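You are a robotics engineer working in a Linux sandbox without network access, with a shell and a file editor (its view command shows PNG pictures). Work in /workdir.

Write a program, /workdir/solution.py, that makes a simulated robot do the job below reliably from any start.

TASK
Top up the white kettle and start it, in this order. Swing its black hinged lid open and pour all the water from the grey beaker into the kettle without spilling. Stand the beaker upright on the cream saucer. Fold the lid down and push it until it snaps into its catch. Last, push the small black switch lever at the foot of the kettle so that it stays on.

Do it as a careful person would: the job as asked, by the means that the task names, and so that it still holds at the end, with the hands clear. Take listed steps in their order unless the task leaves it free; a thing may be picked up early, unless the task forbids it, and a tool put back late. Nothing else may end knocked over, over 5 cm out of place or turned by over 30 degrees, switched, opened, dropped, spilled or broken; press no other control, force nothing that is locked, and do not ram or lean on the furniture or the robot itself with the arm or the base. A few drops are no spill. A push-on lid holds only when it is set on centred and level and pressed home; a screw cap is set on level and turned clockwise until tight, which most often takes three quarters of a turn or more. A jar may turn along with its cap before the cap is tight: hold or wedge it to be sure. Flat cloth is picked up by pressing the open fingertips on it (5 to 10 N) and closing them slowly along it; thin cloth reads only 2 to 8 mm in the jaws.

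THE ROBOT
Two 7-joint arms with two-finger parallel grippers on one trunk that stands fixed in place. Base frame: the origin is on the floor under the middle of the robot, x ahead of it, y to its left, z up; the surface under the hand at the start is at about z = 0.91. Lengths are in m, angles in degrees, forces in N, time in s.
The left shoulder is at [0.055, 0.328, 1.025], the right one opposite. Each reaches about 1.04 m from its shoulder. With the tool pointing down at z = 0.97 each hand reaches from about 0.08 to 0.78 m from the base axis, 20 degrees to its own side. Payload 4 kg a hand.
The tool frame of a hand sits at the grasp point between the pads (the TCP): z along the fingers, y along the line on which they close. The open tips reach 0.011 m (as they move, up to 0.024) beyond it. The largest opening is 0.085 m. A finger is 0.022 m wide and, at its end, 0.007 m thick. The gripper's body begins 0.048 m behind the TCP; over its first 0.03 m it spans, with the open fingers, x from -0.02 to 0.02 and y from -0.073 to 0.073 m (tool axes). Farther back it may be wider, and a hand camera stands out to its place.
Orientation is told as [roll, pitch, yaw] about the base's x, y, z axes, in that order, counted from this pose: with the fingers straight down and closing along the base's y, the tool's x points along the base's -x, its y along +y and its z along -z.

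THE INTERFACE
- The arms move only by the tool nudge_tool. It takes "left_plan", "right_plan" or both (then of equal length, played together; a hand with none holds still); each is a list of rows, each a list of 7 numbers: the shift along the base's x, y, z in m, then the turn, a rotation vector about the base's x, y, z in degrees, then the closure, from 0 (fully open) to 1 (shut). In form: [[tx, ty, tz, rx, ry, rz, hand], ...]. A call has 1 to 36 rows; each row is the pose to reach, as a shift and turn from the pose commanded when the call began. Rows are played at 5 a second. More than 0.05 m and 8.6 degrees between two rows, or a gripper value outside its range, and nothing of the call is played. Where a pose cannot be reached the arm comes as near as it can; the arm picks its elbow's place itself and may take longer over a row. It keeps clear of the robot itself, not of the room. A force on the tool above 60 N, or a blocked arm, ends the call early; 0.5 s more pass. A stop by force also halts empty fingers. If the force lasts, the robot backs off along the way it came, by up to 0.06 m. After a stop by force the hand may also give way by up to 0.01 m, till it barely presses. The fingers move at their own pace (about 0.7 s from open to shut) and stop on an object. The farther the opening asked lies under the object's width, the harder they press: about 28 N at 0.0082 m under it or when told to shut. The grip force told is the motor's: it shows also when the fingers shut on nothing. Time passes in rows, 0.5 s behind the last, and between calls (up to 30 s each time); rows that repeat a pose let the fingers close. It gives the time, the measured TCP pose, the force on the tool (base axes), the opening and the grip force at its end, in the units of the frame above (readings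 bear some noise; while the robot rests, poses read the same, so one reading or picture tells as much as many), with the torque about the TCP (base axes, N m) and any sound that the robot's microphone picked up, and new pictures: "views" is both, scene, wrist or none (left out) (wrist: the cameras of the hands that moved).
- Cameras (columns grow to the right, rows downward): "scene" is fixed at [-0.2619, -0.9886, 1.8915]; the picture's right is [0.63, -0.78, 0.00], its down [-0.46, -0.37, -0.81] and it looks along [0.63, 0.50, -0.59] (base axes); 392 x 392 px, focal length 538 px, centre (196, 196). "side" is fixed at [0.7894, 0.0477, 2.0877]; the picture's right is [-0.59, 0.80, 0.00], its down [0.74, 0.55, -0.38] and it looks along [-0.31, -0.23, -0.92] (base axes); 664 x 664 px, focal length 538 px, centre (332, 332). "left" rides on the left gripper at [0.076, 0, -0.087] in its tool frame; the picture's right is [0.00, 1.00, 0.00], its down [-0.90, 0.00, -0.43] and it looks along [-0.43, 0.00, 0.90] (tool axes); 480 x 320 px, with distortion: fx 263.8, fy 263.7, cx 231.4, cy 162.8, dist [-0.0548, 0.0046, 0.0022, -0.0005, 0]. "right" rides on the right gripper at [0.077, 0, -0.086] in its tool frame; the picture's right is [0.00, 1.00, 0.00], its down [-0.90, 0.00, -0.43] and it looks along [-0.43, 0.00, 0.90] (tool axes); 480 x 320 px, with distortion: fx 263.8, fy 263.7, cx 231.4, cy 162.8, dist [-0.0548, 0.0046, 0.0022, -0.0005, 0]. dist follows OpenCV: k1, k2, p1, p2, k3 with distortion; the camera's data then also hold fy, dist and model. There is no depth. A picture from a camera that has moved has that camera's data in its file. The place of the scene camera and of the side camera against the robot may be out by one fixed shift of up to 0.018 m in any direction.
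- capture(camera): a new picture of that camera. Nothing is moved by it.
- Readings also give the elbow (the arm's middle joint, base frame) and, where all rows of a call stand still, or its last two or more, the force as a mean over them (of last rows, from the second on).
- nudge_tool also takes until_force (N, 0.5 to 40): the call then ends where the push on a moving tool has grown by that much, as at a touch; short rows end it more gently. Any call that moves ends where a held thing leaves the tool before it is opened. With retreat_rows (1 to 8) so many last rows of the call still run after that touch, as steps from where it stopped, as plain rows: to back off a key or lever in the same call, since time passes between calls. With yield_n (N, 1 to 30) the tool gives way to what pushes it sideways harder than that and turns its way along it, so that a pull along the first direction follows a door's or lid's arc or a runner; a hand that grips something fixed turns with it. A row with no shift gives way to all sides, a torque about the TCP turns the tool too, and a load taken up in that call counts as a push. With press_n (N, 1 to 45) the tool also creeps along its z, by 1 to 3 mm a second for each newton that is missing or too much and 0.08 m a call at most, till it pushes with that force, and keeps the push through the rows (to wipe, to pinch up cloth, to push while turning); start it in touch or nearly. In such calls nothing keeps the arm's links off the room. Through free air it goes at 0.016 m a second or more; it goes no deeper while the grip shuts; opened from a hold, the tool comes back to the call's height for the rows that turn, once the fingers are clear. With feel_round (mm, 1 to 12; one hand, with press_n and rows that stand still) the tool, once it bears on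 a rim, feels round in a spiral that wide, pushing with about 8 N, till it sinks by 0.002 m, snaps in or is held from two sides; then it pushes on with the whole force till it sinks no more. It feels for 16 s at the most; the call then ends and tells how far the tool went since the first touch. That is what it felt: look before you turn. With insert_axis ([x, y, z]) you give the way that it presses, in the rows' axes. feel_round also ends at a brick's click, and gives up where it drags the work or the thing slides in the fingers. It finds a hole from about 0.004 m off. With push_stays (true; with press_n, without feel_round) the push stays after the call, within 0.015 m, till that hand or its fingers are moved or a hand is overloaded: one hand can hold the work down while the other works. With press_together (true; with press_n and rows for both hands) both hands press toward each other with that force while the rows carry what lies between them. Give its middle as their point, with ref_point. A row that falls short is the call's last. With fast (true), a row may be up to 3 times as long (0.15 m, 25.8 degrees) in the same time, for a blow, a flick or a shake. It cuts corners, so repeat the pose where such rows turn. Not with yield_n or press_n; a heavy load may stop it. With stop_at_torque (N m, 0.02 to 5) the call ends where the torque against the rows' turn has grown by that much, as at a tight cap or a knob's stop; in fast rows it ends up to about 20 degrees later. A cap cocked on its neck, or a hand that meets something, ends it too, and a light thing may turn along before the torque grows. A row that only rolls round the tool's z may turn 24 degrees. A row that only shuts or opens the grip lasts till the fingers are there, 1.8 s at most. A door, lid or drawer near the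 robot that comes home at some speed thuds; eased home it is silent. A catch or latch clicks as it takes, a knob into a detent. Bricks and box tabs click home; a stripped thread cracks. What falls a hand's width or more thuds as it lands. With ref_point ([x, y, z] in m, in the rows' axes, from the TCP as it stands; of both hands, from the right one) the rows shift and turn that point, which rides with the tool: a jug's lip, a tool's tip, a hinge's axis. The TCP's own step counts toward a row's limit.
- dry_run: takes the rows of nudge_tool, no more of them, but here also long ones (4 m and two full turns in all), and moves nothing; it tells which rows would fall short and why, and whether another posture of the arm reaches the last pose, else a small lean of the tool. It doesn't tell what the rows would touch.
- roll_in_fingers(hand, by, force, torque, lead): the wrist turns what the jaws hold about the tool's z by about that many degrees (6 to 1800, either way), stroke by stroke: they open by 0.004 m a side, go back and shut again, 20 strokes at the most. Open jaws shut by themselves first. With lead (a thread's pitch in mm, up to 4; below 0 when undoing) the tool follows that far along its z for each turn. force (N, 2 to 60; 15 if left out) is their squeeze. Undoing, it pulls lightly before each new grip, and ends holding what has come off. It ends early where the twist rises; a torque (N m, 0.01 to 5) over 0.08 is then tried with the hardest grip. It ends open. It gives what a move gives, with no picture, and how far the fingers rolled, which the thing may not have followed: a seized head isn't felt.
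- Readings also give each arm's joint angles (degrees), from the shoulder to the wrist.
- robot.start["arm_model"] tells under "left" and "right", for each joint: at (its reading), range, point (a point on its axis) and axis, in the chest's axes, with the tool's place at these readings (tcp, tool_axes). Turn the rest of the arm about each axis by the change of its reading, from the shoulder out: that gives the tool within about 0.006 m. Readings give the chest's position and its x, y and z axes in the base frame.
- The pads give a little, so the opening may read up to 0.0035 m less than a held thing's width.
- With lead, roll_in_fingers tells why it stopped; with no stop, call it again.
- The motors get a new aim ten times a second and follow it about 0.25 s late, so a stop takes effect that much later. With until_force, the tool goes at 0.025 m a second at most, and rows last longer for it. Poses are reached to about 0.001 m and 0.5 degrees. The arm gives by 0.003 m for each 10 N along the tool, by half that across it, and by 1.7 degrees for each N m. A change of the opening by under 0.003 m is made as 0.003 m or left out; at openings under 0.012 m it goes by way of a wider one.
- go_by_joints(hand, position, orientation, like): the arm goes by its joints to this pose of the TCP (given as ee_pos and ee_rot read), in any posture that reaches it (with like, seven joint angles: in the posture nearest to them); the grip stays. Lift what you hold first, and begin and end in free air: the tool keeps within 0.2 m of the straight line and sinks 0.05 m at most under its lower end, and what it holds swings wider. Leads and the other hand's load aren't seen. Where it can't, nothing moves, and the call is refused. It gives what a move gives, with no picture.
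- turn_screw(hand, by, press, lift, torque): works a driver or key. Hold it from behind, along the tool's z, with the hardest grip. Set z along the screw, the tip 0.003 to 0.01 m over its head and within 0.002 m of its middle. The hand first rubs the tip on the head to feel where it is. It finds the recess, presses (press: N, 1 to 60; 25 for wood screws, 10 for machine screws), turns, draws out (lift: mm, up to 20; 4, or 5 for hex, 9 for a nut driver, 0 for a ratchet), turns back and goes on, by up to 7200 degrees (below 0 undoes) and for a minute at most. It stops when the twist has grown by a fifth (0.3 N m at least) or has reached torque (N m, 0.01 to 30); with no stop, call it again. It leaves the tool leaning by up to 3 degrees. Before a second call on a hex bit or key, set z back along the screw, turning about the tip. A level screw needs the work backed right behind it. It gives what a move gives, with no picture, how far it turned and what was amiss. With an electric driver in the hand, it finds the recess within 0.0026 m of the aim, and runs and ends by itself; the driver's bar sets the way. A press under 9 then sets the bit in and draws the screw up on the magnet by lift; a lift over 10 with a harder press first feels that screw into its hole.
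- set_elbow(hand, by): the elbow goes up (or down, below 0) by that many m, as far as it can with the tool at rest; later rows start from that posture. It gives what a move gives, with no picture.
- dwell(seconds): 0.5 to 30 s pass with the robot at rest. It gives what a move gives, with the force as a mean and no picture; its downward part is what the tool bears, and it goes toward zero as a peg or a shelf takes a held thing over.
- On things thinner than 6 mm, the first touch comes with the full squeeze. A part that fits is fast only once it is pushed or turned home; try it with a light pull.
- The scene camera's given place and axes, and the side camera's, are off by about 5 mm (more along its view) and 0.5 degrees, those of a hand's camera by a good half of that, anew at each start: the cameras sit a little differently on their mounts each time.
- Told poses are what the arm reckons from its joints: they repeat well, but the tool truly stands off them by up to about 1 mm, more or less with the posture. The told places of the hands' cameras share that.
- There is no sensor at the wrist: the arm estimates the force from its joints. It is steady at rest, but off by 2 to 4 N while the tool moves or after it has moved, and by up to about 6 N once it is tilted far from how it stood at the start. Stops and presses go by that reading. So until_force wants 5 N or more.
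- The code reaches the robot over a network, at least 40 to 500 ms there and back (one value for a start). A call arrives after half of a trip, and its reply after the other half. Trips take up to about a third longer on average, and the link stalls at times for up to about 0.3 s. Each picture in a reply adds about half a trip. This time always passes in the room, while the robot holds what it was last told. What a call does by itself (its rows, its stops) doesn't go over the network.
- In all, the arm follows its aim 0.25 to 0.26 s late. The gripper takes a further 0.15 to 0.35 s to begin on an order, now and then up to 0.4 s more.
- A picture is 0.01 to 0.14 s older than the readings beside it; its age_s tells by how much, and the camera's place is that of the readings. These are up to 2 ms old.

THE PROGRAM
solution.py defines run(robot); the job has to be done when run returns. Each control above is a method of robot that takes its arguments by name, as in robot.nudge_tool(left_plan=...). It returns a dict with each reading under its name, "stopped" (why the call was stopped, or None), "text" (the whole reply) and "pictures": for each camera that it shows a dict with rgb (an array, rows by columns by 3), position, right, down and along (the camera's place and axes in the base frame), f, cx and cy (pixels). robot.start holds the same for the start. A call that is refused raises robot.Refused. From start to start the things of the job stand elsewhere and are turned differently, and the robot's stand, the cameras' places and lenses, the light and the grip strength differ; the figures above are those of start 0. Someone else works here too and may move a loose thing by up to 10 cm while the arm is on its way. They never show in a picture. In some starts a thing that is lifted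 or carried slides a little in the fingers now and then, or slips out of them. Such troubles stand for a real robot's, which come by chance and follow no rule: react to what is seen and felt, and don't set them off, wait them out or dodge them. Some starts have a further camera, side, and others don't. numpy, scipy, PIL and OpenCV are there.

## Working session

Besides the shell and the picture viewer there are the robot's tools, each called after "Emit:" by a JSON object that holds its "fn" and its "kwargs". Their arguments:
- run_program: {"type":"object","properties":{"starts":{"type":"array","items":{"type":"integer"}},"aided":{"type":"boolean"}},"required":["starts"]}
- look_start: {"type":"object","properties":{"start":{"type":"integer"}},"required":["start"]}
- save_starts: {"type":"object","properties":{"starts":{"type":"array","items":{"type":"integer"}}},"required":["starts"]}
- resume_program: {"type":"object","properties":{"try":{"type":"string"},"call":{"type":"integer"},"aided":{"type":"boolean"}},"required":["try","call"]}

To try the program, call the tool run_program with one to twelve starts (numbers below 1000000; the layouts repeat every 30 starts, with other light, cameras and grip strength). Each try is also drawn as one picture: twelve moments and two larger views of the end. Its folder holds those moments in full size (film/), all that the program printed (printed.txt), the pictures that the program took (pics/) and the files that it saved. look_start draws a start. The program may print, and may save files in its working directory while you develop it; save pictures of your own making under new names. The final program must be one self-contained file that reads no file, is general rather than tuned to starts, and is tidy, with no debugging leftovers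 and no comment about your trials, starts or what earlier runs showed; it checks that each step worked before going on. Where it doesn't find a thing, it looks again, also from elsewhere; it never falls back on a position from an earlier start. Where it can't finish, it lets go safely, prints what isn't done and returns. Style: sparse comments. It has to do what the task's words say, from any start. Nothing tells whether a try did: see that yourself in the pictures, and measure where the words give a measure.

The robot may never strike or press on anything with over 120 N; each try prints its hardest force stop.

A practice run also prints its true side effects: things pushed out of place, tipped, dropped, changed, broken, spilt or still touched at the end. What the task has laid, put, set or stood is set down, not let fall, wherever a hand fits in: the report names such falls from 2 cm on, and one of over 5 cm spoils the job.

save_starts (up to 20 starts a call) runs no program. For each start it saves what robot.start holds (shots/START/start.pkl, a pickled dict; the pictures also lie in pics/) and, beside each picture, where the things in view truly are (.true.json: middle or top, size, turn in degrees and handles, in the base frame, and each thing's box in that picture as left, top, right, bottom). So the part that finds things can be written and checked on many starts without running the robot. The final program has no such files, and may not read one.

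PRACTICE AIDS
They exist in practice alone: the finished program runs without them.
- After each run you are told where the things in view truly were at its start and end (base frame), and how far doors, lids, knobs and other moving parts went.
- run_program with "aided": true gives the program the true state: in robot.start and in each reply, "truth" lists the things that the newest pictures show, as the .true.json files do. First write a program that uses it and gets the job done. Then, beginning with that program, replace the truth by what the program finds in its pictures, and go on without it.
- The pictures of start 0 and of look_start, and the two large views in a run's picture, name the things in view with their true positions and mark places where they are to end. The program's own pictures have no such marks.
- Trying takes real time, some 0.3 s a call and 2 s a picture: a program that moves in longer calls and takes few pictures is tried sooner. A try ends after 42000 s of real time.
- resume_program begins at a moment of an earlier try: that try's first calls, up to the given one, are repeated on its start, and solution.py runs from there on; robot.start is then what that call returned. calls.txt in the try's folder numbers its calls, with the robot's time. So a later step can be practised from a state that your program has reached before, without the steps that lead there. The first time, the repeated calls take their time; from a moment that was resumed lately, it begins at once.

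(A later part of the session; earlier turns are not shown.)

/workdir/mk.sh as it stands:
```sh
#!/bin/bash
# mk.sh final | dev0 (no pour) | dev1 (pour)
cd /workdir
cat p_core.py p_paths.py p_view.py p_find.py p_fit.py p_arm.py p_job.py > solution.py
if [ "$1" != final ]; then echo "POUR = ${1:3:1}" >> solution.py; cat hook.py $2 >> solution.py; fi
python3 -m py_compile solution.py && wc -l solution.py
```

```bash
cd /workdir; ./mk.sh final; grep -c "DEV HOOK" solution.py; mkdir -p snap/final2 && cp p_*.py solution.py snap/final2/; diff snap/final1/solution.py solution.py | head -150
```

```text
1498 solution.py
0
140a141
>             ("wall", block(k, [-2, 0.55, 0], [1, 2, 3]), 0.03),
275,276c276,277
<     def best(self, build, ranges, now, guess, rounds, repost=False, size=160):
<         """build(values) gives the legs and a cost; with repost, the first leg is a move by joints."""
---
>     def best(self, build, ranges, now, guess, rounds, hops=0, size=160):
>         """build(values) gives the legs and a cost; with hops, the first leg is made of so many moves by joints."""
282c283
<         if repost:
---
>         if hops:
288c289
<             if repost:
---
>             if hops:
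291c292,294
<                 self.check_swing(now, q, legs[0])
---
>                 stops = np.linspace(now, q, hops + 1)
>                 for begin, end in zip(stops, stops[1:]):
>                     self.check_swing(begin, end, legs[0])
305c308
<             q = q[parents] + (3 * spread * rng.normal(size=q.shape) if repost else 0)
---
>             q = q[parents] + (3 * spread * rng.normal(size=q.shape) if hops else 0)
313c316
< PALM, PRY_ANGLE = np.array([-0.02, 0, -0.05]), 9.0
---
> HEEL, PRY_ANGLE, PRY_GAP = np.array([-0.016, 0.03, -0.05]), 9.0, 0.036
355,358c358,362
<     """Level fingers round the knob and the palm on the lid near its hinge, tipped up about the palm."""
<     flat, tipped = aim(kettle.yaw + v["pry"], -2.0), aim(kettle.yaw + v["pry"], -2.0 - angle)
<     palm = kettle.at(KNOB) + apply(flat, PALM - [0, 0, 0.011]) + up * UP
<     return palm - apply(tipped, PALM), tipped
---
>     """The fingertips round the knob and the hand rolled so that its heel bears by the hinge; it tips up about the heel."""
>     flat = aim(kettle.yaw + v["pry"], -1.5, 12.0)
>     tipped = turn(kettle.axes[:, 0], angle) @ flat
>     heel = kettle.at(KNOB) + apply(flat, HEEL - [0, 0, 0.016]) + (0.005 + up) * UP
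>     return heel - apply(tipped, HEEL), tipped
364,365c368,369
<     over = Leg(drawn_back(grip, 0, 0.028), 0.04, **near)
<     return [front, before, over, Leg(pry_pose(kettle, v, PRY_ANGLE), 0.04, **near), over, before._replace(**near), front]
---
>     over, tipped = Leg(drawn_back(grip, 0, 0.028), PRY_GAP, **near), Leg(pry_pose(kettle, v, PRY_ANGLE), PRY_GAP, **near)
>     return [front, before, over, tipped, over, before._replace(**near), front]
1037,1038c1041,1043
<     def repost(self, pose, joints):
<         angles = Rotation.from_matrix(pose[1] @ FINGERS_DOWN).as_euler("xyz", degrees=True)
---
>     def repost(self, joints, hops=1):
>         """Goes to another posture by the joints, as far as the robot accepts that."""
>         stops = np.linspace(self.joints, joints, hops + 1)[1:]
1040,1042c1045,1049
<             self.reply = self.robot.go_by_joints(hand=self.side, position=pose[0].tolist(), orientation=angles.tolist(),
<                                                  like=np.degrees(joints).tolist())
<             self.pressing = None
---
>             for q, p, R in zip(stops, *self.chain.forward(stops)[:2]):
>                 angles = Rotation.from_matrix(R @ FINGERS_DOWN).as_euler("xyz", degrees=True)
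>                 self.reply = self.robot.go_by_joints(hand=self.side, position=p.tolist(), orientation=angles.tolist(),
>                                                      like=np.degrees(q).tolist())
>                 self.pressing = None
1076c1083
<         self.full, self.touched_early = True, False
---
>         self.full, self.touched_early, self.least_pry = True, False, itertools.cycle((33, 20))
1105,1106c1112,1113
<         for _ in range(3 * poor):
<             other = search.best(build, ranges, arm.joints, plan.values, rounds + 2, repost=True)
---
>         for hops in (1, 2, 2) if poor else ():
>             other = search.best(build, ranges, arm.joints, plan.values, rounds + 2, hops)
1108c1115
<                 arm.repost(build(other.values)[0][0].pose, other.joints)
---
>                 arm.repost(other.joints, hops)
1205c1212
<                 plan = Search(arm.chain, []).best(lambda v: ([Leg(pose)], 0.0), {}, arm.joints, {}, 4, repost=True)
---
>                 plan = Search(arm.chain, []).best(lambda v: ([Leg(pose)], 0.0), {}, arm.joints, {}, 4, hops=1)
1207c1214
<                 arm.repost(pose, plan.joints)
---
>                 arm.repost(plan.joints)
1250c1257
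<         """Eases the lid out of its catch; the palm holds the kettle down meanwhile."""
---
>         """Eases the lid out of its catch; the heel of the hand holds the kettle down meanwhile."""
1253c1260
<             return legs, knob_cost(v) + ((v["pry"] - 65) / 40) ** 2
---
>             return legs, knob_cost(v) + ((v["pry"] - 60) / 50) ** 2
1255c1262
<         v = self.approach(build, dict(pry=(35, 70), **KNOB_RANGES))
---
>         v = self.approach(build, dict(pry=(next(self.least_pry), 65), **KNOB_RANGES))
1261c1268
<             raise Trouble("the palm did not come to rest on the lid")
---
>             raise Trouble("the hand did not come to rest on the lid")
1264,1265c1271,1272
<         arm.move(pry_pose(kettle, v, LID_AJAR, 0.003), speed=0.02, spin=10)
<         arm.grip(KNOB_GAP)
---
>         arm.move(pry_pose(kettle, v, LID_AJAR, 0.002), speed=0.02, spin=10)
>         arm.grip(PRY_GAP)
```

Emit:
{"fn": "run_program", "kwargs": {"starts": [167,170,74,75,76,78,79,81,82,83,84,85]}}

```text
start 167: the program ran to its end; ended at 245 s after 98 calls; force stops 0; side effects: none; picture: runs/036_start167/film.png
truly, at the start (base frame, m): kettle lid middle [0.96, 0.265, 1.125], turned to -0.0 degrees (shut 0.0, open 82.0); ceramic beaker middle [0.776, 0.032, 0.958], turned -161.0 degrees; kettle middle [0.96, 0.237, 1.024], turned -90.0 degrees; saucer middle [0.635, 0.232, 0.92], turned -110.0 degrees; kettle switch middle [0.863, 0.213, 0.948], turned to 0.0 degrees (shut 0.0, open 14.0); linen napkin middle [0.25, 0.625, 0.88], its own corners [[0.39, 0.485, 0.88], [0.39, 0.765, 0.88], [0.11, 0.765, 0.88], [0.11, 0.485, 0.88]], 100% lying open; iron heat dial middle [0.635, 0.625, 0.958], turned to 0.0 degrees (shut 0.0, open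 270.0); ironing board middle [0.27, 0.625, 0.439], turned 180.0 degrees
truly, at the end (base frame, m): kettle lid middle [0.96, 0.265, 1.125], turned to -0.0 degrees (shut 0.0, open 82.0); ceramic beaker middle [0.634, 0.232, 0.964], turned -91.0 degrees; kettle middle [0.96, 0.237, 1.024], turned -89.0 degrees; saucer middle [0.635, 0.232, 0.92], turned -110.0 degrees; kettle switch middle [0.865, 0.211, 0.939], turned to 14.0 degrees (shut 0.0, open 14.0); lid middle [1.02, 0.05, 1.12], turned -90.0 degrees; water bottle middle [1.02, 0.05, 1.016], turned -90.0 degrees; tea box middle [0.974, 0.102, 1.473], turned -93.0 degrees; kettle base middle [0.96, 0.268, 0.921], turned -90.0 degrees; tea box middle [0.974, 0.244, 1.473], turned -90.0 degrees; top drawer middle [0.766, 0.167, 0.78], slid to 0.0 (shut 0.0, open 0.475); tea box middle [0.975, 0.385, 1.473], turned -89.0 degrees; kettle plug middle [1.138, 0.33, 1.1], turned -90.0 degrees; kettle cord middle [1.101, 0.313, 0.961]
truly, parts that move: kettle lid turns from 0 (shut) to 82 (open) degrees: -0 at the start, -0 to 82 on the way, -0 at the end; kettle switch turns from 0 (shut) to 14 (open) degrees: 0 at the start, 0 to 14 on the way, 14 at the end; iron heat dial turns from 0 (shut) to 270 (open) degrees: 0 at the start, 0 to 0 on the way, 0 at the end; top drawer slides from 0 (shut) to 475 (open) mm: 0 at the start, 0 to 0 on the way, 0 at the end; tap spout turns from 0 (shut) to 60 (open) degrees: 0 at the start, 0 to 0 on the way, 0 at the end; second drawer slides from 0 (shut) to 475 (open) mm: 0 at the start, 0 to 0 on the way, 0 at the end
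Done: the kettle is topped up, shut and on, and the beaker stands on the saucer.

start 170: the program ran to its end; ended at 322 s after 125 calls; force stops 0; side effects: none; picture: runs/036_start170/film.png
truly, at the start (base frame, m): kettle lid middle [0.96, 0.265, 1.125], turned to -0.0 degrees (shut 0.0, open 82.0); ceramic beaker middle [0.85, 0.018, 0.958], turned 41.0 degrees; kettle middle [0.96, 0.237, 1.024], turned -90.0 degrees; saucer middle [0.604, 0.282, 0.92], turned -62.0 degrees; kettle switch middle [0.863, 0.213, 0.948], turned to 0.0 degrees (shut 0.0, open 14.0); linen napkin middle [0.25, 0.625, 0.88], its own corners [[0.39, 0.485, 0.88], [0.39, 0.765, 0.88], [0.11, 0.765, 0.88], [0.11, 0.485, 0.88]], 100% lying open; iron heat dial middle [0.635, 0.625, 0.958], turned to 0.0 degrees (shut 0.0, open 270.0); ironing board middle [0.27, 0.625, 0.439], turned 180.0 degrees
truly, at the end (base frame, m): kettle lid middle [0.968, 0.274, 1.125], turned to -0.0 degrees (shut 0.0, open 82.0); ceramic beaker middle [0.605, 0.282, 0.964], turned 39.0 degrees; kettle middle [0.97, 0.246, 1.024], turned -84.0 degrees; saucer middle [0.604, 0.282, 0.92], turned -62.0 degrees; kettle switch middle [0.877, 0.214, 0.939], turned to 14.0 degrees (shut 0.0, open 14.0); lid middle [1.02, 0.05, 1.12], turned -90.0 degrees; water bottle middle [1.02, 0.05, 1.016], turned -90.0 degrees; tea box middle [0.974, 0.102, 1.473], turned -93.0 degrees; kettle base middle [0.964, 0.274, 0.921], turned -90.0 degrees; tea box middle [0.974, 0.244, 1.473], turned -90.0 degrees; top drawer middle [0.766, 0.167, 0.78], slid to 0.0 (shut 0.0, open 0.475); kettle plug middle [1.138, 0.33, 1.1], turned -90.0 degrees; tea box middle [0.975, 0.385, 1.473],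 turned -89.0 degrees; kettle cord middle [1.103, 0.317, 0.961]
truly, parts that move: kettle lid turns from 0 (shut) to 82 (open) degrees: -0 at the start, -0 to 82 on the way, -0 at the end; kettle switch turns from 0 (shut) to 14 (open) degrees: 0 at the start, 0 to 14 on the way, 14 at the end; iron heat dial turns from 0 (shut) to 270 (open) degrees: 0 at the start, 0 to 0 on the way, 0 at the end; top drawer slides from 0 (shut) to 475 (open) mm: 0 at the start, 0 to 0 on the way, 0 at the end; tap spout turns from 0 (shut) to 60 (open) degrees: 0 at the start, 0 to 0 on the way, 0 at the end; second drawer slides from 0 (shut) to 475 (open) mm: 0 at the start, 0 to 0 on the way, 0 at the end; tap lever turns from 0 (shut) to 40 (open) degrees: 0 at the start, 0 to 0 on the way, 0 at the end
Done: the kettle is topped up, shut and on, and the beaker stands on the saucer.

start 74: the program ran to its end; ended at 244 s after 98 calls; force stops 0; side effects: none; picture: runs/036_start74/film.png
truly, at the start (base frame, m): kettle lid middle [0.76, -0.527, 1.125], turned to -0.0 degrees (shut 0.0, open 82.0); ceramic beaker middle [0.377, -0.336, 0.958], turned 16.0 degrees; kettle middle [0.74, -0.547, 1.024], turned -135.0 degrees; saucer middle [0.51, -0.457, 0.92], turned -25.0 degrees; kettle switch middle [0.655, -0.496, 0.948], turned to 0.0 degrees (shut 0.0, open 14.0); handkerchief middle [0.314, 0.431, 0.88], its own corners [[0.32, 0.295, 0.88], [0.447, 0.433, 0.88], [0.31, 0.561, 0.881], [0.183, 0.424, 0.881]], 100% lying open; linen napkin middle [0.513, 0.23, 0.88], its own corners [[0.513, 0.032, 0.88], [0.711, 0.23, 0.88], [0.513, 0.428, 0.88], [0.315, 0.23, 0.88]], 100% lying open; ironing board middle [0.527, 0.216, 0.439],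 turned 135.0 degrees; top drawer middle [0.554, -0.459, 0.78], slid to 0.0 (shut 0.0, open 0.475); iron plug middle [0.805, 0.239, 1.08], turned -45.0 degrees
truly, at the end (base frame, m): kettle lid middle [0.764, -0.523, 1.125], turned to -0.0 degrees (shut 0.0, open 82.0); ceramic beaker middle [0.511, -0.457, 0.964], turned 42.0 degrees; kettle middle [0.746, -0.544, 1.024], turned -129.0 degrees; saucer middle [0.51, -0.457, 0.92], turned -25.0 degrees; kettle switch middle [0.657, -0.502, 0.939], turned to 14.0 degrees (shut 0.0, open 14.0); lid middle [0.651, -0.721, 1.12], turned -135.0 degrees; handkerchief middle [0.314, 0.431, 0.88], its own corners [[0.32, 0.295, 0.88], [0.447, 0.433, 0.88], [0.31, 0.561, 0.881], [0.183, 0.424, 0.881]], 100% lying open; water bottle middle [0.651, -0.721, 1.016], turned -135.0 degrees; linen napkin middle [0.513, 0.23, 0.88], its own corners [[0.513, 0.032, 0.88], [0.711, 0.23, 0.88], [0.513, 0.428, 0.88], [0.315, 0.23, 0.88]], 100% lying open; tea box middle [0.655, -0.652, 1.473], turned -138.0 degrees; tea box middle [0.756, -0.552, 1.473], turned -135.0 degrees; tea box middle [0.555, -0.752, 1.473], turned -136.0 degrees; kettle base middle [0.763, -0.525, 0.921], turned -135.0 degrees; ironing board middle [0.527, 0.216, 0.439], turned 135.0 degrees; kettle plug middle [0.932, -0.607, 1.1], turned -135.0 degrees; tea box middle [0.855, -0.452, 1.473], turned -134.0 degrees
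truly, parts that move: kettle lid turns from 0 (shut) to 82 (open) degrees: -0 at the start, -0 to 82 on the way, -0 at the end; kettle switch turns from 0 (shut) to 14 (open) degrees: 0 at the start, 0 to 14 on the way, 14 at the end; top drawer slides from 0 (shut) to 475 (open) mm: 0 at the start, 0 to 0 on the way, 0 at the end; second drawer slides from 0 (shut) to 475 (open) mm: 0 at the start, 0 to 0 on the way, 0 at the end; tap spout turns from 0 (shut) to 60 (open) degrees: 0 at the start, 0 to 0 on the way, 0 at the end
Done: the kettle is topped up, shut and on, and the beaker stands on the saucer.

start 75: the program ran to its end; ended at 274 s after 98 calls; force stops 0; side effects: none; picture: runs/036_start75/film.png
truly, at the start (base frame, m): kettle lid middle [0.866, -0.492, 1.125], turned to -0.0 degrees (shut 0.0, open 82.0); ceramic beaker middle [0.67, -0.636, 0.958], turned -130.0 degrees; kettle middle [0.846, -0.512, 1.024], turned -135.0 degrees; saucer middle [0.581, -0.278, 0.92], turned -180.0 degrees; kettle switch middle [0.761, -0.46, 0.948], turned to 0.0 degrees (shut 0.0, open 14.0); handkerchief middle [0.42, 0.467, 0.88], its own corners [[0.426, 0.331, 0.88], [0.553, 0.468, 0.88], [0.416, 0.596, 0.881], [0.289, 0.459, 0.881]], 100% lying open; linen napkin middle [0.619, 0.265, 0.88], its own corners [[0.619, 0.067, 0.88], [0.817, 0.265, 0.88], [0.619, 0.463, 0.88], [0.421, 0.265, 0.88]], 100% lying open; ironing board middle [0.633, 0.251, 0.439], turned 135.0 degrees
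truly, at the end (base frame, m): kettle lid middle [0.867, -0.491, 1.125], turned to -0.0 degrees (shut 0.0, open 82.0); ceramic beaker middle [0.58, -0.28, 0.964], turned 4.0 degrees; kettle middle [0.847, -0.511, 1.024], turned -134.0 degrees; saucer middle [0.581, -0.278, 0.92], turned 180.0 degrees; kettle switch middle [0.762, -0.463, 0.939], turned to 14.0 degrees (shut 0.0, open 14.0); lid middle [0.757, -0.686, 1.12], turned -135.0 degrees; handkerchief middle [0.42, 0.467, 0.88], its own corners [[0.426, 0.331, 0.88], [0.553, 0.468, 0.88], [0.416, 0.596, 0.881], [0.289, 0.459, 0.881]], 100% lying open; water bottle middle [0.757, -0.686, 1.016], turned -135.0 degrees; tea box middle [0.761, -0.617, 1.473], turned -138.0 degrees; linen napkin middle [0.619, 0.265, 0.88], its own corners [[0.619, 0.067, 0.88], [0.817, 0.265, 0.88], [0.619, 0.463, 0.88], [0.421, 0.265, 0.88]], 100% lying open; tea box middle [0.862, -0.516, 1.473], turned -135.0 degrees; kettle base middle [0.868, -0.489, 0.921], turned -135.0 degrees; tea box middle [0.661, -0.717, 1.473], turned -136.0 degrees; top drawer middle [0.66, -0.423, 0.78], slid to 0.0 (shut 0.0, open 0.475); ironing board middle [0.633, 0.251, 0.439], turned 135.0 degrees; kettle plug middle [1.038, -0.571, 1.1], turned -135.0 degrees
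truly, parts that move: kettle lid turns from 0 (shut) to 82 (open) degrees: -0 at the start, -0 to 81.8 on the way, -0 at the end; kettle switch turns from 0 (shut) to 14 (open) degrees: 0 at the start, 0 to 14 on the way, 14 at the end; top drawer slides from 0 (shut) to 475 (open) mm: 0 at the start, 0 to 0 on the way, 0 at the end; tap spout turns from 0 (shut) to 60 (open) degrees: 0 at the start, 0 to 0 on the way, 0 at the end; second drawer slides from 0 (shut) to 475 (open) mm: 0 at the start, 0 to 0 on the way, 0 at the end; iron heat dial turns from 0 (shut) to 270 (open) degrees: 0 at the start, 0 to 0 on the way, 0 at the end
Done: the kettle is topped up, shut and on, and the beaker stands on the saucer.

start 76: the program ran to its end; ended at 282 s after 106 calls; force stops 0; side effects: none; picture: runs/036_start76/film.png
truly, at the start (base frame, m): kettle lid middle [0.796, -0.492, 1.125], turned to -0.0 degrees (shut 0.0, open 82.0); ceramic beaker middle [0.466, -0.333, 0.958], turned 41.0 degrees; kettle middle [0.775, -0.512, 1.024], turned -135.0 degrees; saucer middle [0.629, -0.26, 0.92], turned 114.0 degrees; kettle switch middle [0.69, -0.46, 0.948], turned to 0.0 degrees (shut 0.0, open 14.0); handkerchief middle [0.349, 0.467, 0.88], its own corners [[0.355, 0.331, 0.88], [0.483, 0.468, 0.88], [0.345, 0.596, 0.881], [0.218, 0.459, 0.881]], 100% lying open; linen napkin middle [0.548, 0.265, 0.88], its own corners [[0.548, 0.067, 0.88], [0.746, 0.265, 0.88], [0.548, 0.463, 0.88], [0.35, 0.265, 0.88]], 100% lying open; ironing board middle [0.562, 0.251, 0.439], turned 135.0 degrees; top drawer middle [0.589, -0.423, 0.78], slid to 0.0 (shut 0.0, open 0.475)
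truly, at the end (base frame, m): kettle lid middle [0.795, -0.49, 1.125], turned to -0.0 degrees (shut 0.0, open 82.0); ceramic beaker middle [0.63, -0.262, 0.964], turned -163.0 degrees; kettle middle [0.776, -0.51, 1.024], turned -134.0 degrees; saucer middle [0.629, -0.26, 0.92], turned 114.0 degrees; kettle switch middle [0.69, -0.461, 0.939], turned to 14.0 degrees (shut 0.0, open 14.0); handkerchief middle [0.349, 0.467, 0.88], its own corners [[0.355, 0.331, 0.88], [0.483, 0.468, 0.88], [0.345, 0.596, 0.881], [0.218, 0.459, 0.881]], 100% lying open; lid middle [0.686, -0.686, 1.12], turned -135.0 degrees; linen napkin middle [0.548, 0.265, 0.88], its own corners [[0.548, 0.067, 0.88], [0.746, 0.265, 0.88], [0.548, 0.463, 0.88], [0.35, 0.265, 0.88]], 100% lying open; tea box middle [0.691, -0.617, 1.473], turned -138.0 degrees; tea box middle [0.791, -0.516, 1.473], turned -135.0 degrees; water bottle middle [0.686, -0.686, 1.016], turned -135.0 degrees; kettle base middle [0.798, -0.489, 0.921], turned -135.0 degrees; ironing board middle [0.562, 0.251, 0.439], turned 135.0 degrees; tea box middle [0.59, -0.717, 1.473], turned -136.0 degrees; tea box middle [0.89, -0.417, 1.473], turned -134.0 degrees; kettle plug middle [0.967, -0.571, 1.1], turned -135.0 degrees
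truly, parts that move: kettle lid turns from 0 (shut) to 82 (open) degrees: -0 at the start, -0 to 82 on the way, -0 at the end; kettle switch turns from 0 (shut) to 14 (open) degrees: 0 at the start, 0 to 14 on the way, 14 at the end; top drawer slides from 0 (shut) to 475 (open) mm: 0 at the start, 0 to 0 on the way, 0 at the end; second drawer slides from 0 (shut) to 475 (open) mm: 0 at the start, 0 to 0 on the way, 0 at the end; iron heat dial turns from 0 (shut) to 270 (open) degrees: 0 at the start, 0 to 0 on the way, 0 at the end; tap spout turns from 0 (shut) to 60 (open) degrees: 0 at the start, 0 to 0 on the way, 0 at the end
Done: the kettle is topped up, shut and on, and the beaker stands on the saucer.

start 78: the program ran to its end; ended at 247 s after 98 calls; force stops 0; side effects: none; picture: runs/036_start78/film.png
truly, at the start (base frame, m): kettle lid middle [0.796, -0.492, 1.125], turned to -0.0 degrees (shut 0.0, open 82.0); ceramic beaker middle [0.456, -0.408, 0.958], turned 20.0 degrees; kettle middle [0.775, -0.512, 1.024], turned -135.0 degrees; saucer middle [0.608, -0.247, 0.92], turned -25.0 degrees; kettle switch middle [0.69, -0.46, 0.948], turned to 0.0 degrees (shut 0.0, open 14.0); handkerchief middle [0.349, 0.467, 0.88], its own corners [[0.355, 0.331, 0.88], [0.483, 0.468, 0.88], [0.345, 0.596, 0.881], [0.218, 0.459, 0.881]], 100% lying open; linen napkin middle [0.548, 0.265, 0.88], its own corners [[0.548, 0.067, 0.88], [0.746, 0.265, 0.88], [0.548, 0.463, 0.88], [0.35, 0.265, 0.88]], 100% lying open; ironing board middle [0.562, 0.251, 0.439], turned 135.0 degrees; top drawer middle [0.589, -0.423, 0.78], slid to 0.0 (shut 0.0, open 0.475)
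truly, at the end (base frame, m): kettle lid middle [0.796, -0.49, 1.125], turned to -0.0 degrees (shut 0.0, open 82.0); ceramic beaker middle [0.609, -0.247, 0.964], turned 61.0 degrees; kettle middle [0.776, -0.51, 1.024], turned -134.0 degrees; saucer middle [0.608, -0.247, 0.92], turned -25.0 degrees; kettle switch middle [0.691, -0.46, 0.939], turned to 14.0 degrees (shut 0.0, open 14.0); handkerchief middle [0.349, 0.467, 0.88], its own corners [[0.355, 0.331, 0.88], [0.483, 0.468, 0.88], [0.345, 0.596, 0.881], [0.218, 0.459, 0.881]], 100% lying open; lid middle [0.686, -0.686, 1.12], turned -135.0 degrees; linen napkin middle [0.548, 0.265, 0.88], its own corners [[0.548, 0.067, 0.88], [0.746, 0.265, 0.88], [0.548, 0.463, 0.88], [0.35, 0.265, 0.88]], 100% lying open; tea box middle [0.691, -0.617, 1.473], turned -138.0 degrees; tea box middle [0.791, -0.516, 1.473], turned -135.0 degrees; water bottle middle [0.686, -0.686, 1.016], turned -135.0 degrees; kettle base middle [0.798, -0.489, 0.921], turned -135.0 degrees; ironing board middle [0.562, 0.251, 0.439], turned 135.0 degrees; tea box middle [0.59, -0.717, 1.473], turned -136.0 degrees; tea box middle [0.89, -0.417, 1.473], turned -134.0 degrees; top drawer middle [0.589, -0.423, 0.78], slid to 0.0 (shut 0.0, open 0.475)
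truly, parts that move: kettle lid turns from 0 (shut) to 82 (open) degrees: -0 at the start, -0 to 81.9 on the way, -0 at the end; kettle switch turns from 0 (shut) to 14 (open) degrees: 0 at the start, 0 to 14 on the way, 14 at the end; top drawer slides from 0 (shut) to 475 (open) mm: 0 at the start, 0 to 0 on the way, 0 at the end; second drawer slides from 0 (shut) to 475 (open) mm: 0 at the start, 0 to 0 on the way, 0 at the end; iron heat dial turns from 0 (shut) to 270 (open) degrees: 0 at the start, 0 to 0 on the way, 0 at the end
Done: the kettle is topped up, shut and on, and the beaker stands on the saucer.

start 79: the program ran to its end; ended at 251 s after 99 calls; force stops 0; side effects: none; picture: runs/036_start79/film.png
truly, at the start (base frame, m): kettle lid middle [0.796, -0.563, 1.125], turned to -0.0 degrees (shut 0.0, open 82.0); ceramic beaker middle [0.452, -0.38, 0.958], turned -136.0 degrees; kettle middle [0.775, -0.582, 1.024], turned -135.0 degrees; saucer middle [0.576, -0.288, 0.92], turned -33.0 degrees; kettle switch middle [0.69, -0.531, 0.948], turned to 0.0 degrees (shut 0.0, open 14.0); handkerchief middle [0.349, 0.396, 0.88], its own corners [[0.355, 0.26, 0.88], [0.483, 0.398, 0.88], [0.345, 0.526, 0.881], [0.218, 0.389, 0.881]], 100% lying open; linen napkin middle [0.548, 0.194, 0.88], its own corners [[0.548, -0.004, 0.88], [0.746, 0.194, 0.88], [0.548, 0.392, 0.88], [0.35, 0.194, 0.88]], 100% lying open; ironing board middle [0.562, 0.18, 0.439], turned 135.0 degrees; top drawer middle [0.589, -0.494, 0.78], slid to 0.0 (shut 0.0, open 0.475)
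truly, at the end (base frame, m): kettle lid middle [0.795, -0.564, 1.125], turned to -0.0 degrees (shut 0.0, open 82.0); ceramic beaker middle [0.575, -0.29, 0.964], turned -155.0 degrees; kettle middle [0.775, -0.584, 1.024], turned -133.0 degrees; saucer middle [0.576, -0.288, 0.92], turned -33.0 degrees; kettle switch middle [0.689, -0.535, 0.939], turned to 14.0 degrees (shut 0.0, open 14.0); handkerchief middle [0.349, 0.396, 0.88], its own corners [[0.355, 0.26, 0.88], [0.483, 0.398, 0.88], [0.345, 0.526, 0.881], [0.218, 0.389, 0.881]], 100% lying open; lid middle [0.686, -0.757, 1.12], turned -135.0 degrees; linen napkin middle [0.548, 0.194, 0.88], its own corners [[0.548, -0.004, 0.88], [0.746, 0.194, 0.88], [0.548, 0.392, 0.88], [0.35, 0.194, 0.88]], 100% lying open; water bottle middle [0.686, -0.757, 1.016], turned -135.0 degrees; tea box middle [0.691, -0.687, 1.473], turned -138.0 degrees; tea box middle [0.791, -0.587, 1.473], turned -135.0 degrees; kettle base middle [0.798, -0.56, 0.921], turned -135.0 degrees; ironing board middle [0.562, 0.18, 0.439], turned 135.0 degrees; tea box middle [0.89, -0.488, 1.473], turned -134.0 degrees; top drawer middle [0.589, -0.494, 0.78], slid to 0.0 (shut 0.0, open 0.475); kettle plug middle [0.967, -0.642, 1.1], turned -135.0 degrees
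truly, parts that move: kettle lid turns from 0 (shut) to 82 (open) degrees: -0 at the start, -0 to 81.9 on the way, -0 at the end; kettle switch turns from 0 (shut) to 14 (open) degrees: 0 at the start, 0 to 14 on the way, 14 at the end; top drawer slides from 0 (shut) to 475 (open) mm: 0 at the start, 0 to 0 on the way, 0 at the end; second drawer slides from 0 (shut) to 475 (open) mm: 0 at the start, 0 to 0 on the way, 0 at the end; iron heat dial turns from 0 (shut) to 270 (open) degrees: 0 at the start, 0 to 0 on the way, 0 at the end; tap spout turns from 0 (shut) to 60 (open) degrees: 0 at the start, 0 to 0 on the way, 0 at the end
Done: the kettle is topped up, shut and on, and the beaker stands on the saucer.

start 81: the program ran to its end; ended at 293 s after 104 calls; force stops 0; side effects: none; picture: runs/036_start81/film.png
truly, at the start (base frame, m): kettle lid middle [0.796, -0.492, 1.125], turned to -0.0 degrees (shut 0.0, open 82.0); ceramic beaker middle [0.342, -0.402, 0.958], turned -172.0 degrees; kettle middle [0.775, -0.512, 1.024], turned -135.0 degrees; saucer middle [0.607, -0.396, 0.92], turned 156.0 degrees; kettle switch middle [0.69, -0.46, 0.948], turned to 0.0 degrees (shut 0.0, open 14.0); handkerchief middle [0.349, 0.467, 0.88], its own corners [[0.355, 0.331, 0.88], [0.483, 0.468, 0.88], [0.345, 0.596, 0.881], [0.218, 0.459, 0.881]], 100% lying open; linen napkin middle [0.548, 0.265, 0.88], its own corners [[0.548, 0.067, 0.88], [0.746, 0.265, 0.88], [0.548, 0.463, 0.88], [0.35, 0.265, 0.88]], 100% lying open; ironing board middle [0.562, 0.251, 0.439], turned 135.0 degrees; top drawer middle [0.589, -0.423, 0.78], slid to 0.0 (shut 0.0, open 0.475)
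truly, at the end (base frame, m): kettle lid middle [0.796, -0.491, 1.125], turned to -0.0 degrees (shut 0.0, open 82.0); ceramic beaker middle [0.607, -0.395, 0.964], turned -141.0 degrees; kettle middle [0.776, -0.51, 1.024], turned -134.0 degrees; saucer middle [0.607, -0.396, 0.92], turned 156.0 degrees; kettle switch middle [0.691, -0.461, 0.939], turned to 14.0 degrees (shut 0.0, open 14.0); lid middle [0.686, -0.686, 1.12], turned -135.0 degrees; water bottle middle [0.686, -0.686, 1.016], turned -135.0 degrees; handkerchief middle [0.349, 0.467, 0.88], its own corners [[0.355, 0.331, 0.88], [0.483, 0.468, 0.88], [0.345, 0.596, 0.881], [0.218, 0.459, 0.881]], 100% lying open; linen napkin middle [0.548, 0.265, 0.88], its own corners [[0.548, 0.067, 0.88], [0.746, 0.265, 0.88], [0.548, 0.463, 0.88], [0.35, 0.265, 0.88]], 100% lying open; tea box middle [0.691, -0.617, 1.473], turned -138.0 degrees; kettle base middle [0.798, -0.489, 0.921], turned -135.0 degrees; tea box middle [0.59, -0.717, 1.473], turned -136.0 degrees; tea box middle [0.791, -0.516, 1.473], turned -135.0 degrees; ironing board middle [0.562, 0.251, 0.439], turned 135.0 degrees; tap spout middle [0.418, -0.911, 1.182], turned to 0.0 degrees (shut 0.0, open 60.0); kettle plug middle [0.967, -0.571, 1.1], turned -135.0 degrees
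truly, parts that move: kettle lid turns from 0 (shut) to 82 (open) degrees: -0 at the start, -0 to 82 on the way, -0 at the end; kettle switch turns from 0 (shut) to 14 (open) degrees: 0 at the start, 0 to 14 on the way, 14 at the end; top drawer slides from 0 (shut) to 475 (open) mm: 0 at the start, 0 to 0 on the way, 0 at the end; second drawer slides from 0 (shut) to 475 (open) mm: 0 at the start, 0 to 0 on the way, 0 at the end; iron heat dial turns from 0 (shut) to 270 (open) degrees: 0 at the start, 0 to 0 on the way, 0 at the end; tap spout turns from 0 (shut) to 60 (open) degrees: 0 at the start, 0 to 0 on the way, 0 at the end
Done: the kettle is topped up, shut and on, and the beaker stands on the saucer.

start 82: the program ran to its end; ended at 245 s after 99 calls; force stops 0; side effects: none; picture: runs/036_start82/film.png
truly, at the start (base frame, m): kettle lid middle [0.76, -0.527, 1.125], turned to -0.0 degrees (shut 0.0, open 82.0); ceramic beaker middle [0.567, -0.499, 0.958], turned 175.0 degrees; kettle middle [0.74, -0.547, 1.024], turned -135.0 degrees; saucer middle [0.532, -0.254, 0.92], turned 69.0 degrees; kettle switch middle [0.655, -0.496, 0.948], turned to 0.0 degrees (shut 0.0, open 14.0); handkerchief middle [0.314, 0.431, 0.88], its own corners [[0.32, 0.295, 0.88], [0.447, 0.433, 0.88], [0.31, 0.561, 0.881], [0.183, 0.424, 0.881]], 100% lying open; linen napkin middle [0.513, 0.23, 0.88], its own corners [[0.513, 0.032, 0.88], [0.711, 0.23, 0.88], [0.513, 0.428, 0.88], [0.315, 0.23, 0.88]], 100% lying open; ironing board middle [0.527, 0.216, 0.439], turned 135.0 degrees; top drawer middle [0.554, -0.459, 0.78], slid to 0.0 (shut 0.0, open 0.475); iron plug middle [0.805, 0.239, 1.08], turned -45.0 degrees
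truly, at the end (base frame, m): kettle lid middle [0.761, -0.527, 1.125], turned to -0.0 degrees (shut 0.0, open 82.0); ceramic beaker middle [0.534, -0.255, 0.964], turned 160.0 degrees; kettle middle [0.741, -0.547, 1.024], turned -134.0 degrees; saucer middle [0.532, -0.254, 0.92], turned 69.0 degrees; kettle switch middle [0.656, -0.497, 0.939], turned to 14.0 degrees (shut 0.0, open 14.0); handkerchief middle [0.314, 0.431, 0.88], its own corners [[0.32, 0.295, 0.88], [0.447, 0.433, 0.88], [0.31, 0.561, 0.881], [0.183, 0.424, 0.881]], 100% lying open; lid middle [0.651, -0.721, 1.12], turned -135.0 degrees; linen napkin middle [0.513, 0.23, 0.88], its own corners [[0.513, 0.032, 0.88], [0.711, 0.23, 0.88], [0.513, 0.428, 0.88], [0.315, 0.23, 0.88]], 100% lying open; water bottle middle [0.651, -0.721, 1.016], turned -135.0 degrees; tea box middle [0.655, -0.652, 1.473], turned -138.0 degrees; tea box middle [0.756, -0.552, 1.473], turned -135.0 degrees; kettle base middle [0.762, -0.525, 0.921], turned -135.0 degrees; ironing board middle [0.527, 0.216, 0.439], turned 135.0 degrees; tea box middle [0.555, -0.752, 1.473], turned -136.0 degrees; tea box middle [0.855, -0.452, 1.473], turned -134.0 degrees; top drawer middle [0.554, -0.459, 0.78], slid to 0.0 (shut 0.0, open 0.475)
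truly, parts that move: kettle lid turns from 0 (shut) to 82 (open) degrees: -0 at the start, -0 to 82 on the way, -0 at the end; kettle switch turns from 0 (shut) to 14 (open) degrees: 0 at the start, 0 to 14 on the way, 14 at the end; top drawer slides from 0 (shut) to 475 (open) mm: 0 at the start, 0 to 0 on the way, 0 at the end; second drawer slides from 0 (shut) to 475 (open) mm: 0 at the start, 0 to 0 on the way, 0 at the end; iron heat dial turns from 0 (shut) to 270 (open) degrees: 0 at the start, 0 to 0 on the way, 0 at the end; tap spout turns from 0 (shut) to 60 (open) degrees: 0 at the start, 0 to 0 on the way, 0 at the end
Done: the kettle is topped up, shut and on, and the beaker stands on the saucer.

start 83: the program ran to its end; ended at 268 s after 100 calls; force stops 0; side effects: none; picture: runs/036_start83/film.png
truly, at the start (base frame, m): kettle lid middle [0.831, -0.527, 1.125], turned to -0.0 degrees (shut 0.0, open 82.0); ceramic beaker middle [0.457, -0.436, 0.958], turned 13.0 degrees; kettle middle [0.811, -0.547, 1.024], turned -135.0 degrees; saucer middle [0.611, -0.348, 0.92], turned -92.0 degrees; kettle switch middle [0.725, -0.496, 0.948], turned to 0.0 degrees (shut 0.0, open 14.0); handkerchief middle [0.385, 0.431, 0.88], its own corners [[0.391, 0.295, 0.88], [0.518, 0.433, 0.88], [0.38, 0.561, 0.881], [0.254, 0.424, 0.881]], 100% lying open; linen napkin middle [0.583, 0.23, 0.88], its own corners [[0.583, 0.032, 0.88], [0.781, 0.23, 0.88], [0.583, 0.428, 0.88], [0.385, 0.23, 0.88]], 100% lying open; ironing board middle [0.598, 0.216, 0.439], turned 135.0 degrees; top drawer middle [0.624, -0.459, 0.78], slid to 0.0 (shut 0.0, open 0.475)
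truly, at the end (base frame, m): kettle lid middle [0.831, -0.527, 1.125], turned to -0.0 degrees (shut 0.0, open 82.0); ceramic beaker middle [0.61, -0.35, 0.964], turned 34.0 degrees; kettle middle [0.811, -0.547, 1.024], turned -135.0 degrees; saucer middle [0.611, -0.348, 0.92], turned -92.0 degrees; kettle switch middle [0.726, -0.496, 0.939], turned to 14.0 degrees (shut 0.0, open 14.0); handkerchief middle [0.385, 0.431, 0.88], its own corners [[0.391, 0.295, 0.88], [0.518, 0.433, 0.88], [0.38, 0.561, 0.881], [0.254, 0.424, 0.881]], 100% lying open; lid middle [0.721, -0.721, 1.12], turned -135.0 degrees; linen napkin middle [0.583, 0.23, 0.88], its own corners [[0.583, 0.032, 0.88], [0.781, 0.23, 0.88], [0.583, 0.428, 0.88], [0.385, 0.23, 0.88]], 100% lying open; water bottle middle [0.721, -0.721, 1.016], turned -135.0 degrees; tea box middle [0.827, -0.552, 1.473], turned -135.0 degrees; tea box middle [0.726, -0.652, 1.473], turned -138.0 degrees; kettle base middle [0.833, -0.525, 0.921], turned -135.0 degrees; ironing board middle [0.598, 0.216, 0.439], turned 135.0 degrees; tea box middle [0.926, -0.452, 1.473], turned -134.0 degrees; tea box middle [0.626, -0.752, 1.473], turned -136.0 degrees; top drawer middle [0.624, -0.459, 0.78], slid to 0.0 (shut 0.0, open 0.475)
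truly, parts that move: kettle lid turns from 0 (shut) to 82 (open) degrees: -0 at the start, -0 to 82 on the way, -0 at the end; kettle switch turns from 0 (shut) to 14 (open) degrees: 0 at the start, 0 to 14 on the way, 14 at the end; top drawer slides from 0 (shut) to 475 (open) mm: 0 at the start, 0 to 0 on the way, 0 at the end; second drawer slides from 0 (shut) to 475 (open) mm: 0 at the start, 0 to 0 on the way, 0 at the end; iron heat dial turns from 0 (shut) to 270 (open) degrees: 0 at the start, 0 to 0 on the way, 0 at the end
Done: the kettle is topped up, shut and on, and the beaker stands on the saucer.

start 84: the program ran to its end; ended at 287 s after 101 calls; force stops 0; side effects: none; picture: runs/036_start84/film.png
truly, at the start (base frame, m): kettle lid middle [0.796, -0.492, 1.125], turned to -0.0 degrees (shut 0.0, open 82.0); ceramic beaker middle [0.536, -0.3, 0.958], turned 136.0 degrees; kettle middle [0.775, -0.512, 1.024], turned -135.0 degrees; saucer middle [0.679, -0.352, 0.92], turned 44.0 degrees; kettle switch middle [0.69, -0.46, 0.948], turned to 0.0 degrees (shut 0.0, open 14.0); handkerchief middle [0.349, 0.467, 0.88], its own corners [[0.355, 0.331, 0.88], [0.483, 0.468, 0.88], [0.345, 0.596, 0.881], [0.218, 0.459, 0.881]], 100% lying open; linen napkin middle [0.548, 0.265, 0.88], its own corners [[0.548, 0.067, 0.88], [0.746, 0.265, 0.88], [0.548, 0.463, 0.88], [0.35, 0.265, 0.88]], 100% lying open; ironing board middle [0.562, 0.251, 0.439], turned 135.0 degrees; top drawer middle [0.589, -0.423, 0.78], slid to 0.0 (shut 0.0, open 0.475)
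truly, at the end (base frame, m): kettle lid middle [0.796, -0.49, 1.125], turned to -0.0 degrees (shut 0.0, open 82.0); ceramic beaker middle [0.678, -0.352, 0.964], turned 153.0 degrees; kettle middle [0.776, -0.51, 1.024], turned -134.0 degrees; saucer middle [0.679, -0.352, 0.92], turned 44.0 degrees; kettle switch middle [0.691, -0.461, 0.939], turned to 14.0 degrees (shut 0.0, open 14.0); lid middle [0.686, -0.686, 1.12], turned -135.0 degrees; handkerchief middle [0.349, 0.467, 0.88], its own corners [[0.355, 0.331, 0.88], [0.483, 0.468, 0.88], [0.345, 0.596, 0.881], [0.218, 0.459, 0.881]], 100% lying open; linen napkin middle [0.548, 0.265, 0.88], its own corners [[0.548, 0.067, 0.88], [0.746, 0.265, 0.88], [0.548, 0.463, 0.88], [0.35, 0.265, 0.88]], 100% lying open; water bottle middle [0.686, -0.686, 1.016], turned -135.0 degrees; tea box middle [0.691, -0.617, 1.473], turned -138.0 degrees; kettle base middle [0.798, -0.489, 0.921], turned -135.0 degrees; tea box middle [0.791, -0.516, 1.473], turned -135.0 degrees; tea box middle [0.59, -0.717, 1.473], turned -136.0 degrees; ironing board middle [0.562, 0.251, 0.439], turned 135.0 degrees; top drawer middle [0.589, -0.423, 0.78], slid to 0.0 (shut 0.0, open 0.475); kettle plug middle [0.967, -0.571, 1.1], turned -135.0 degrees
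truly, parts that move: kettle lid turns from 0 (shut) to 82 (open) degrees: -0 at the start, -0 to 82 on the way, -0 at the end; kettle switch turns from 0 (shut) to 14 (open) degrees: 0 at the start, 0 to 14 on the way, 14 at the end; top drawer slides from 0 (shut) to 475 (open) mm: 0 at the start, 0 to 0 on the way, 0 at the end; iron heat dial turns from 0 (shut) to 270 (open) degrees: 0 at the start, 0 to 0 on the way, 0 at the end; second drawer slides from 0 (shut) to 475 (open) mm: 0 at the start, 0 to 0 on the way, 0 at the end
Done: the kettle is topped up, shut and on, and the beaker stands on the saucer.

start 85: the program ran to its end; ended at 269 s after 97 calls; force stops 0; side effects: none; picture: runs/036_start85/film.png
truly, at the start (base frame, m): kettle lid middle [0.796, -0.492, 1.125], turned to -0.0 degrees (shut 0.0, open 82.0); ceramic beaker middle [0.577, -0.409, 0.958], turned -65.0 degrees; kettle middle [0.775, -0.512, 1.024], turned -135.0 degrees; saucer middle [0.545, -0.213, 0.92], turned 153.0 degrees; kettle switch middle [0.69, -0.46, 0.948], turned to 0.0 degrees (shut 0.0, open 14.0); handkerchief middle [0.349, 0.467, 0.88], its own corners [[0.355, 0.331, 0.88], [0.483, 0.468, 0.88], [0.345, 0.596, 0.881], [0.218, 0.459, 0.881]], 100% lying open; linen napkin middle [0.548, 0.265, 0.88], its own corners [[0.548, 0.067, 0.88], [0.746, 0.265, 0.88], [0.548, 0.463, 0.88], [0.35, 0.265, 0.88]], 100% lying open; ironing board middle [0.562, 0.251, 0.439], turned 135.0 degrees; top drawer middle [0.589, -0.423, 0.78], slid to 0.0 (shut 0.0, open 0.475)
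truly, at the end (base frame, m): kettle lid middle [0.796, -0.49, 1.125], turned to -0.0 degrees (shut 0.0, open 82.0); ceramic beaker middle [0.545, -0.214, 0.964], turned -109.0 degrees; kettle middle [0.777, -0.51, 1.024], turned -133.0 degrees; saucer middle [0.545, -0.213, 0.92], turned 153.0 degrees; kettle switch middle [0.691, -0.462, 0.939], turned to 14.0 degrees (shut 0.0, open 14.0); handkerchief middle [0.349, 0.467, 0.88], its own corners [[0.355, 0.331, 0.88], [0.483, 0.468, 0.88], [0.345, 0.596, 0.881], [0.218, 0.459, 0.881]], 100% lying open; lid middle [0.686, -0.686, 1.12], turned -135.0 degrees; linen napkin middle [0.548, 0.265, 0.88], its own corners [[0.548, 0.067, 0.88], [0.746, 0.265, 0.88], [0.548, 0.463, 0.88], [0.35, 0.265, 0.88]], 100% lying open; water bottle middle [0.686, -0.686, 1.016], turned -135.0 degrees; tea box middle [0.691, -0.617, 1.473], turned -138.0 degrees; tea box middle [0.791, -0.516, 1.473], turned -135.0 degrees; kettle base middle [0.798, -0.489, 0.921], turned -135.0 degrees; ironing board middle [0.562, 0.251, 0.439], turned 135.0 degrees; tea box middle [0.59, -0.717, 1.473], turned -136.0 degrees; top drawer middle [0.589, -0.423, 0.78], slid to 0.0 (shut 0.0, open 0.475); tea box middle [0.89, -0.417, 1.473], turned -134.0 degrees
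truly, parts that move: kettle lid turns from 0 (shut) to 82 (open) degrees: -0 at the start, -0 to 82 on the way, -0 at the end; kettle switch turns from 0 (shut) to 14 (open) degrees: 0 at the start, 0 to 14 on the way, 14 at the end; top drawer slides from 0 (shut) to 475 (open) mm: 0 at the start, 0 to 0 on the way, 0 at the end; second drawer slides from 0 (shut) to 475 (open) mm: 0 at the start, 0 to 0 on the way, 0 at the end; iron heat dial turns from 0 (shut) to 270 (open) degrees: 0 at the start, 0 to 0 on the way, 0 at the end
Done: the kettle is topped up, shut and on, and the beaker stands on the saucer.
```

```bash
cd /workdir; cut -c1-170 runs/036_start170/calls.txt | head -130
```

```text
1 0.2 s capture
2 0.6 s capture
3 11.4 s go_by_joints
4 13.0 s nudge_tool
5 13.2 s capture
6 20.6 s nudge_tool
7 20.9 s capture
8 24.0 s nudge_tool
9 24.2 s capture
10 26.4 s nudge_tool
11 28.4 s nudge_tool
12 31.5 s nudge_tool
13 34.0 s nudge_tool
14 37.1 s nudge_tool
15 39.1 s nudge_tool
16 41.6 s nudge_tool
17 44.8 s nudge_tool
18 47.8 s nudge_tool
19 48.0 s capture
20 50.5 s nudge_tool
21 50.8 s capture
22 53.5 s nudge_tool
23 55.6 s nudge_tool
24 57.7 s nudge_tool
25 60.3 s nudge_tool
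26 62.4 s nudge_tool
27 63.8 s nudge_tool
28 68.6 s go_by_joints
29 70.8 s nudge_tool
30 71.1 s capture
31 78.8 s nudge_tool
32 79.1 s capture
33 81.9 s nudge_tool
34 82.2 s capture
35 84.3 s nudge_tool
36 86.0 s nudge_tool
37 89.3 s nudge_tool
38 91.2 s nudge_tool
39 94.1 s nudge_tool
40 96.1 s nudge_tool
41 98.9 s nudge_tool
42 102.0 s nudge_tool
43 105.1 s nudge_tool
44 105.3 s capture
45 108.1 s nudge_tool
46 108.4 s capture
47 111.2 s nudge_tool
48 113.4 s nudge_tool
49 115.5 s nudge_tool
50 120.1 s nudge_tool
51 122.8 s nudge_tool
52 126.0 s nudge_tool
53 130.1 s nudge_tool
54 130.3 s capture
55 135.6 s capture
56 139.0 s nudge_tool
57 139.3 s capture
58 142.2 s nudge_tool
59 142.5 s capture
60 159.7 s go_by_joints
61 167.4 s nudge_tool
62 167.6 s capture
63 170.3 s nudge_tool
64 170.5 s capture
65 173.9 s nudge_tool
66 176.0 s nudge_tool
67 178.8 s nudge_tool
68 179.0 s capture
69 186.9 s nudge_tool
70 187.1 s capture
71 191.3 s nudge_tool
72 191.5 s capture
73 194.2 s nudge_tool
74 194.4 s dry_run
75 199.6 s nudge_tool
76 202.5 s dwell
77 207.6 s nudge_tool
78 207.8 s capture
79 211.8 s nudge_tool
80 218.7 s nudge_tool
81 219.0 s capture
82 224.7 s nudge_tool
83 224.9 s capture
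84 227.8 s nudge_tool
85 228.0 s capture
86 232.5 s nudge_tool
87 234.6 s nudge_tool
88 238.9 s nudge_tool
89 239.2 s capture
90 239.7 s capture
91 240.1 s capture
92 250.6 s go_by_joints
93 253.6 s nudge_tool
94 253.8 s capture
95 256.6 s nudge_tool
96 256.8 s capture
97 259.5 s nudge_tool
98 261.6 s nudge_tool
99 266.2 s nudge_tool
100 268.1 s nudge_tool
101 271.2 s nudge_tool
102 273.0 s nudge_tool
103 273.2 s capture
104 278.8 s nudge_tool
105 279.0 s capture
106 282.4 s nudge_tool
107 282.7 s capture
108 284.9 s nudge_tool
109 287.2 s nudge_tool
110 290.9 s nudge_tool
111 293.1 s nudge_tool
112 295.2 s nudge_tool
113 295.5 s capture
114 303.0 s nudge_tool
115 303.2 s capture
116 306.3 s nudge_tool
117 306.5 s capture
118 309.2 s nudge_tool
119 311.1 s nudge_tool
120 314.5 s nudge_tool
121 316.6 s nudge_tool
122 318.3 s nudge_tool
123 318.6 s capture
124 321.2 s nudge_tool
125 321.5 s capture
```

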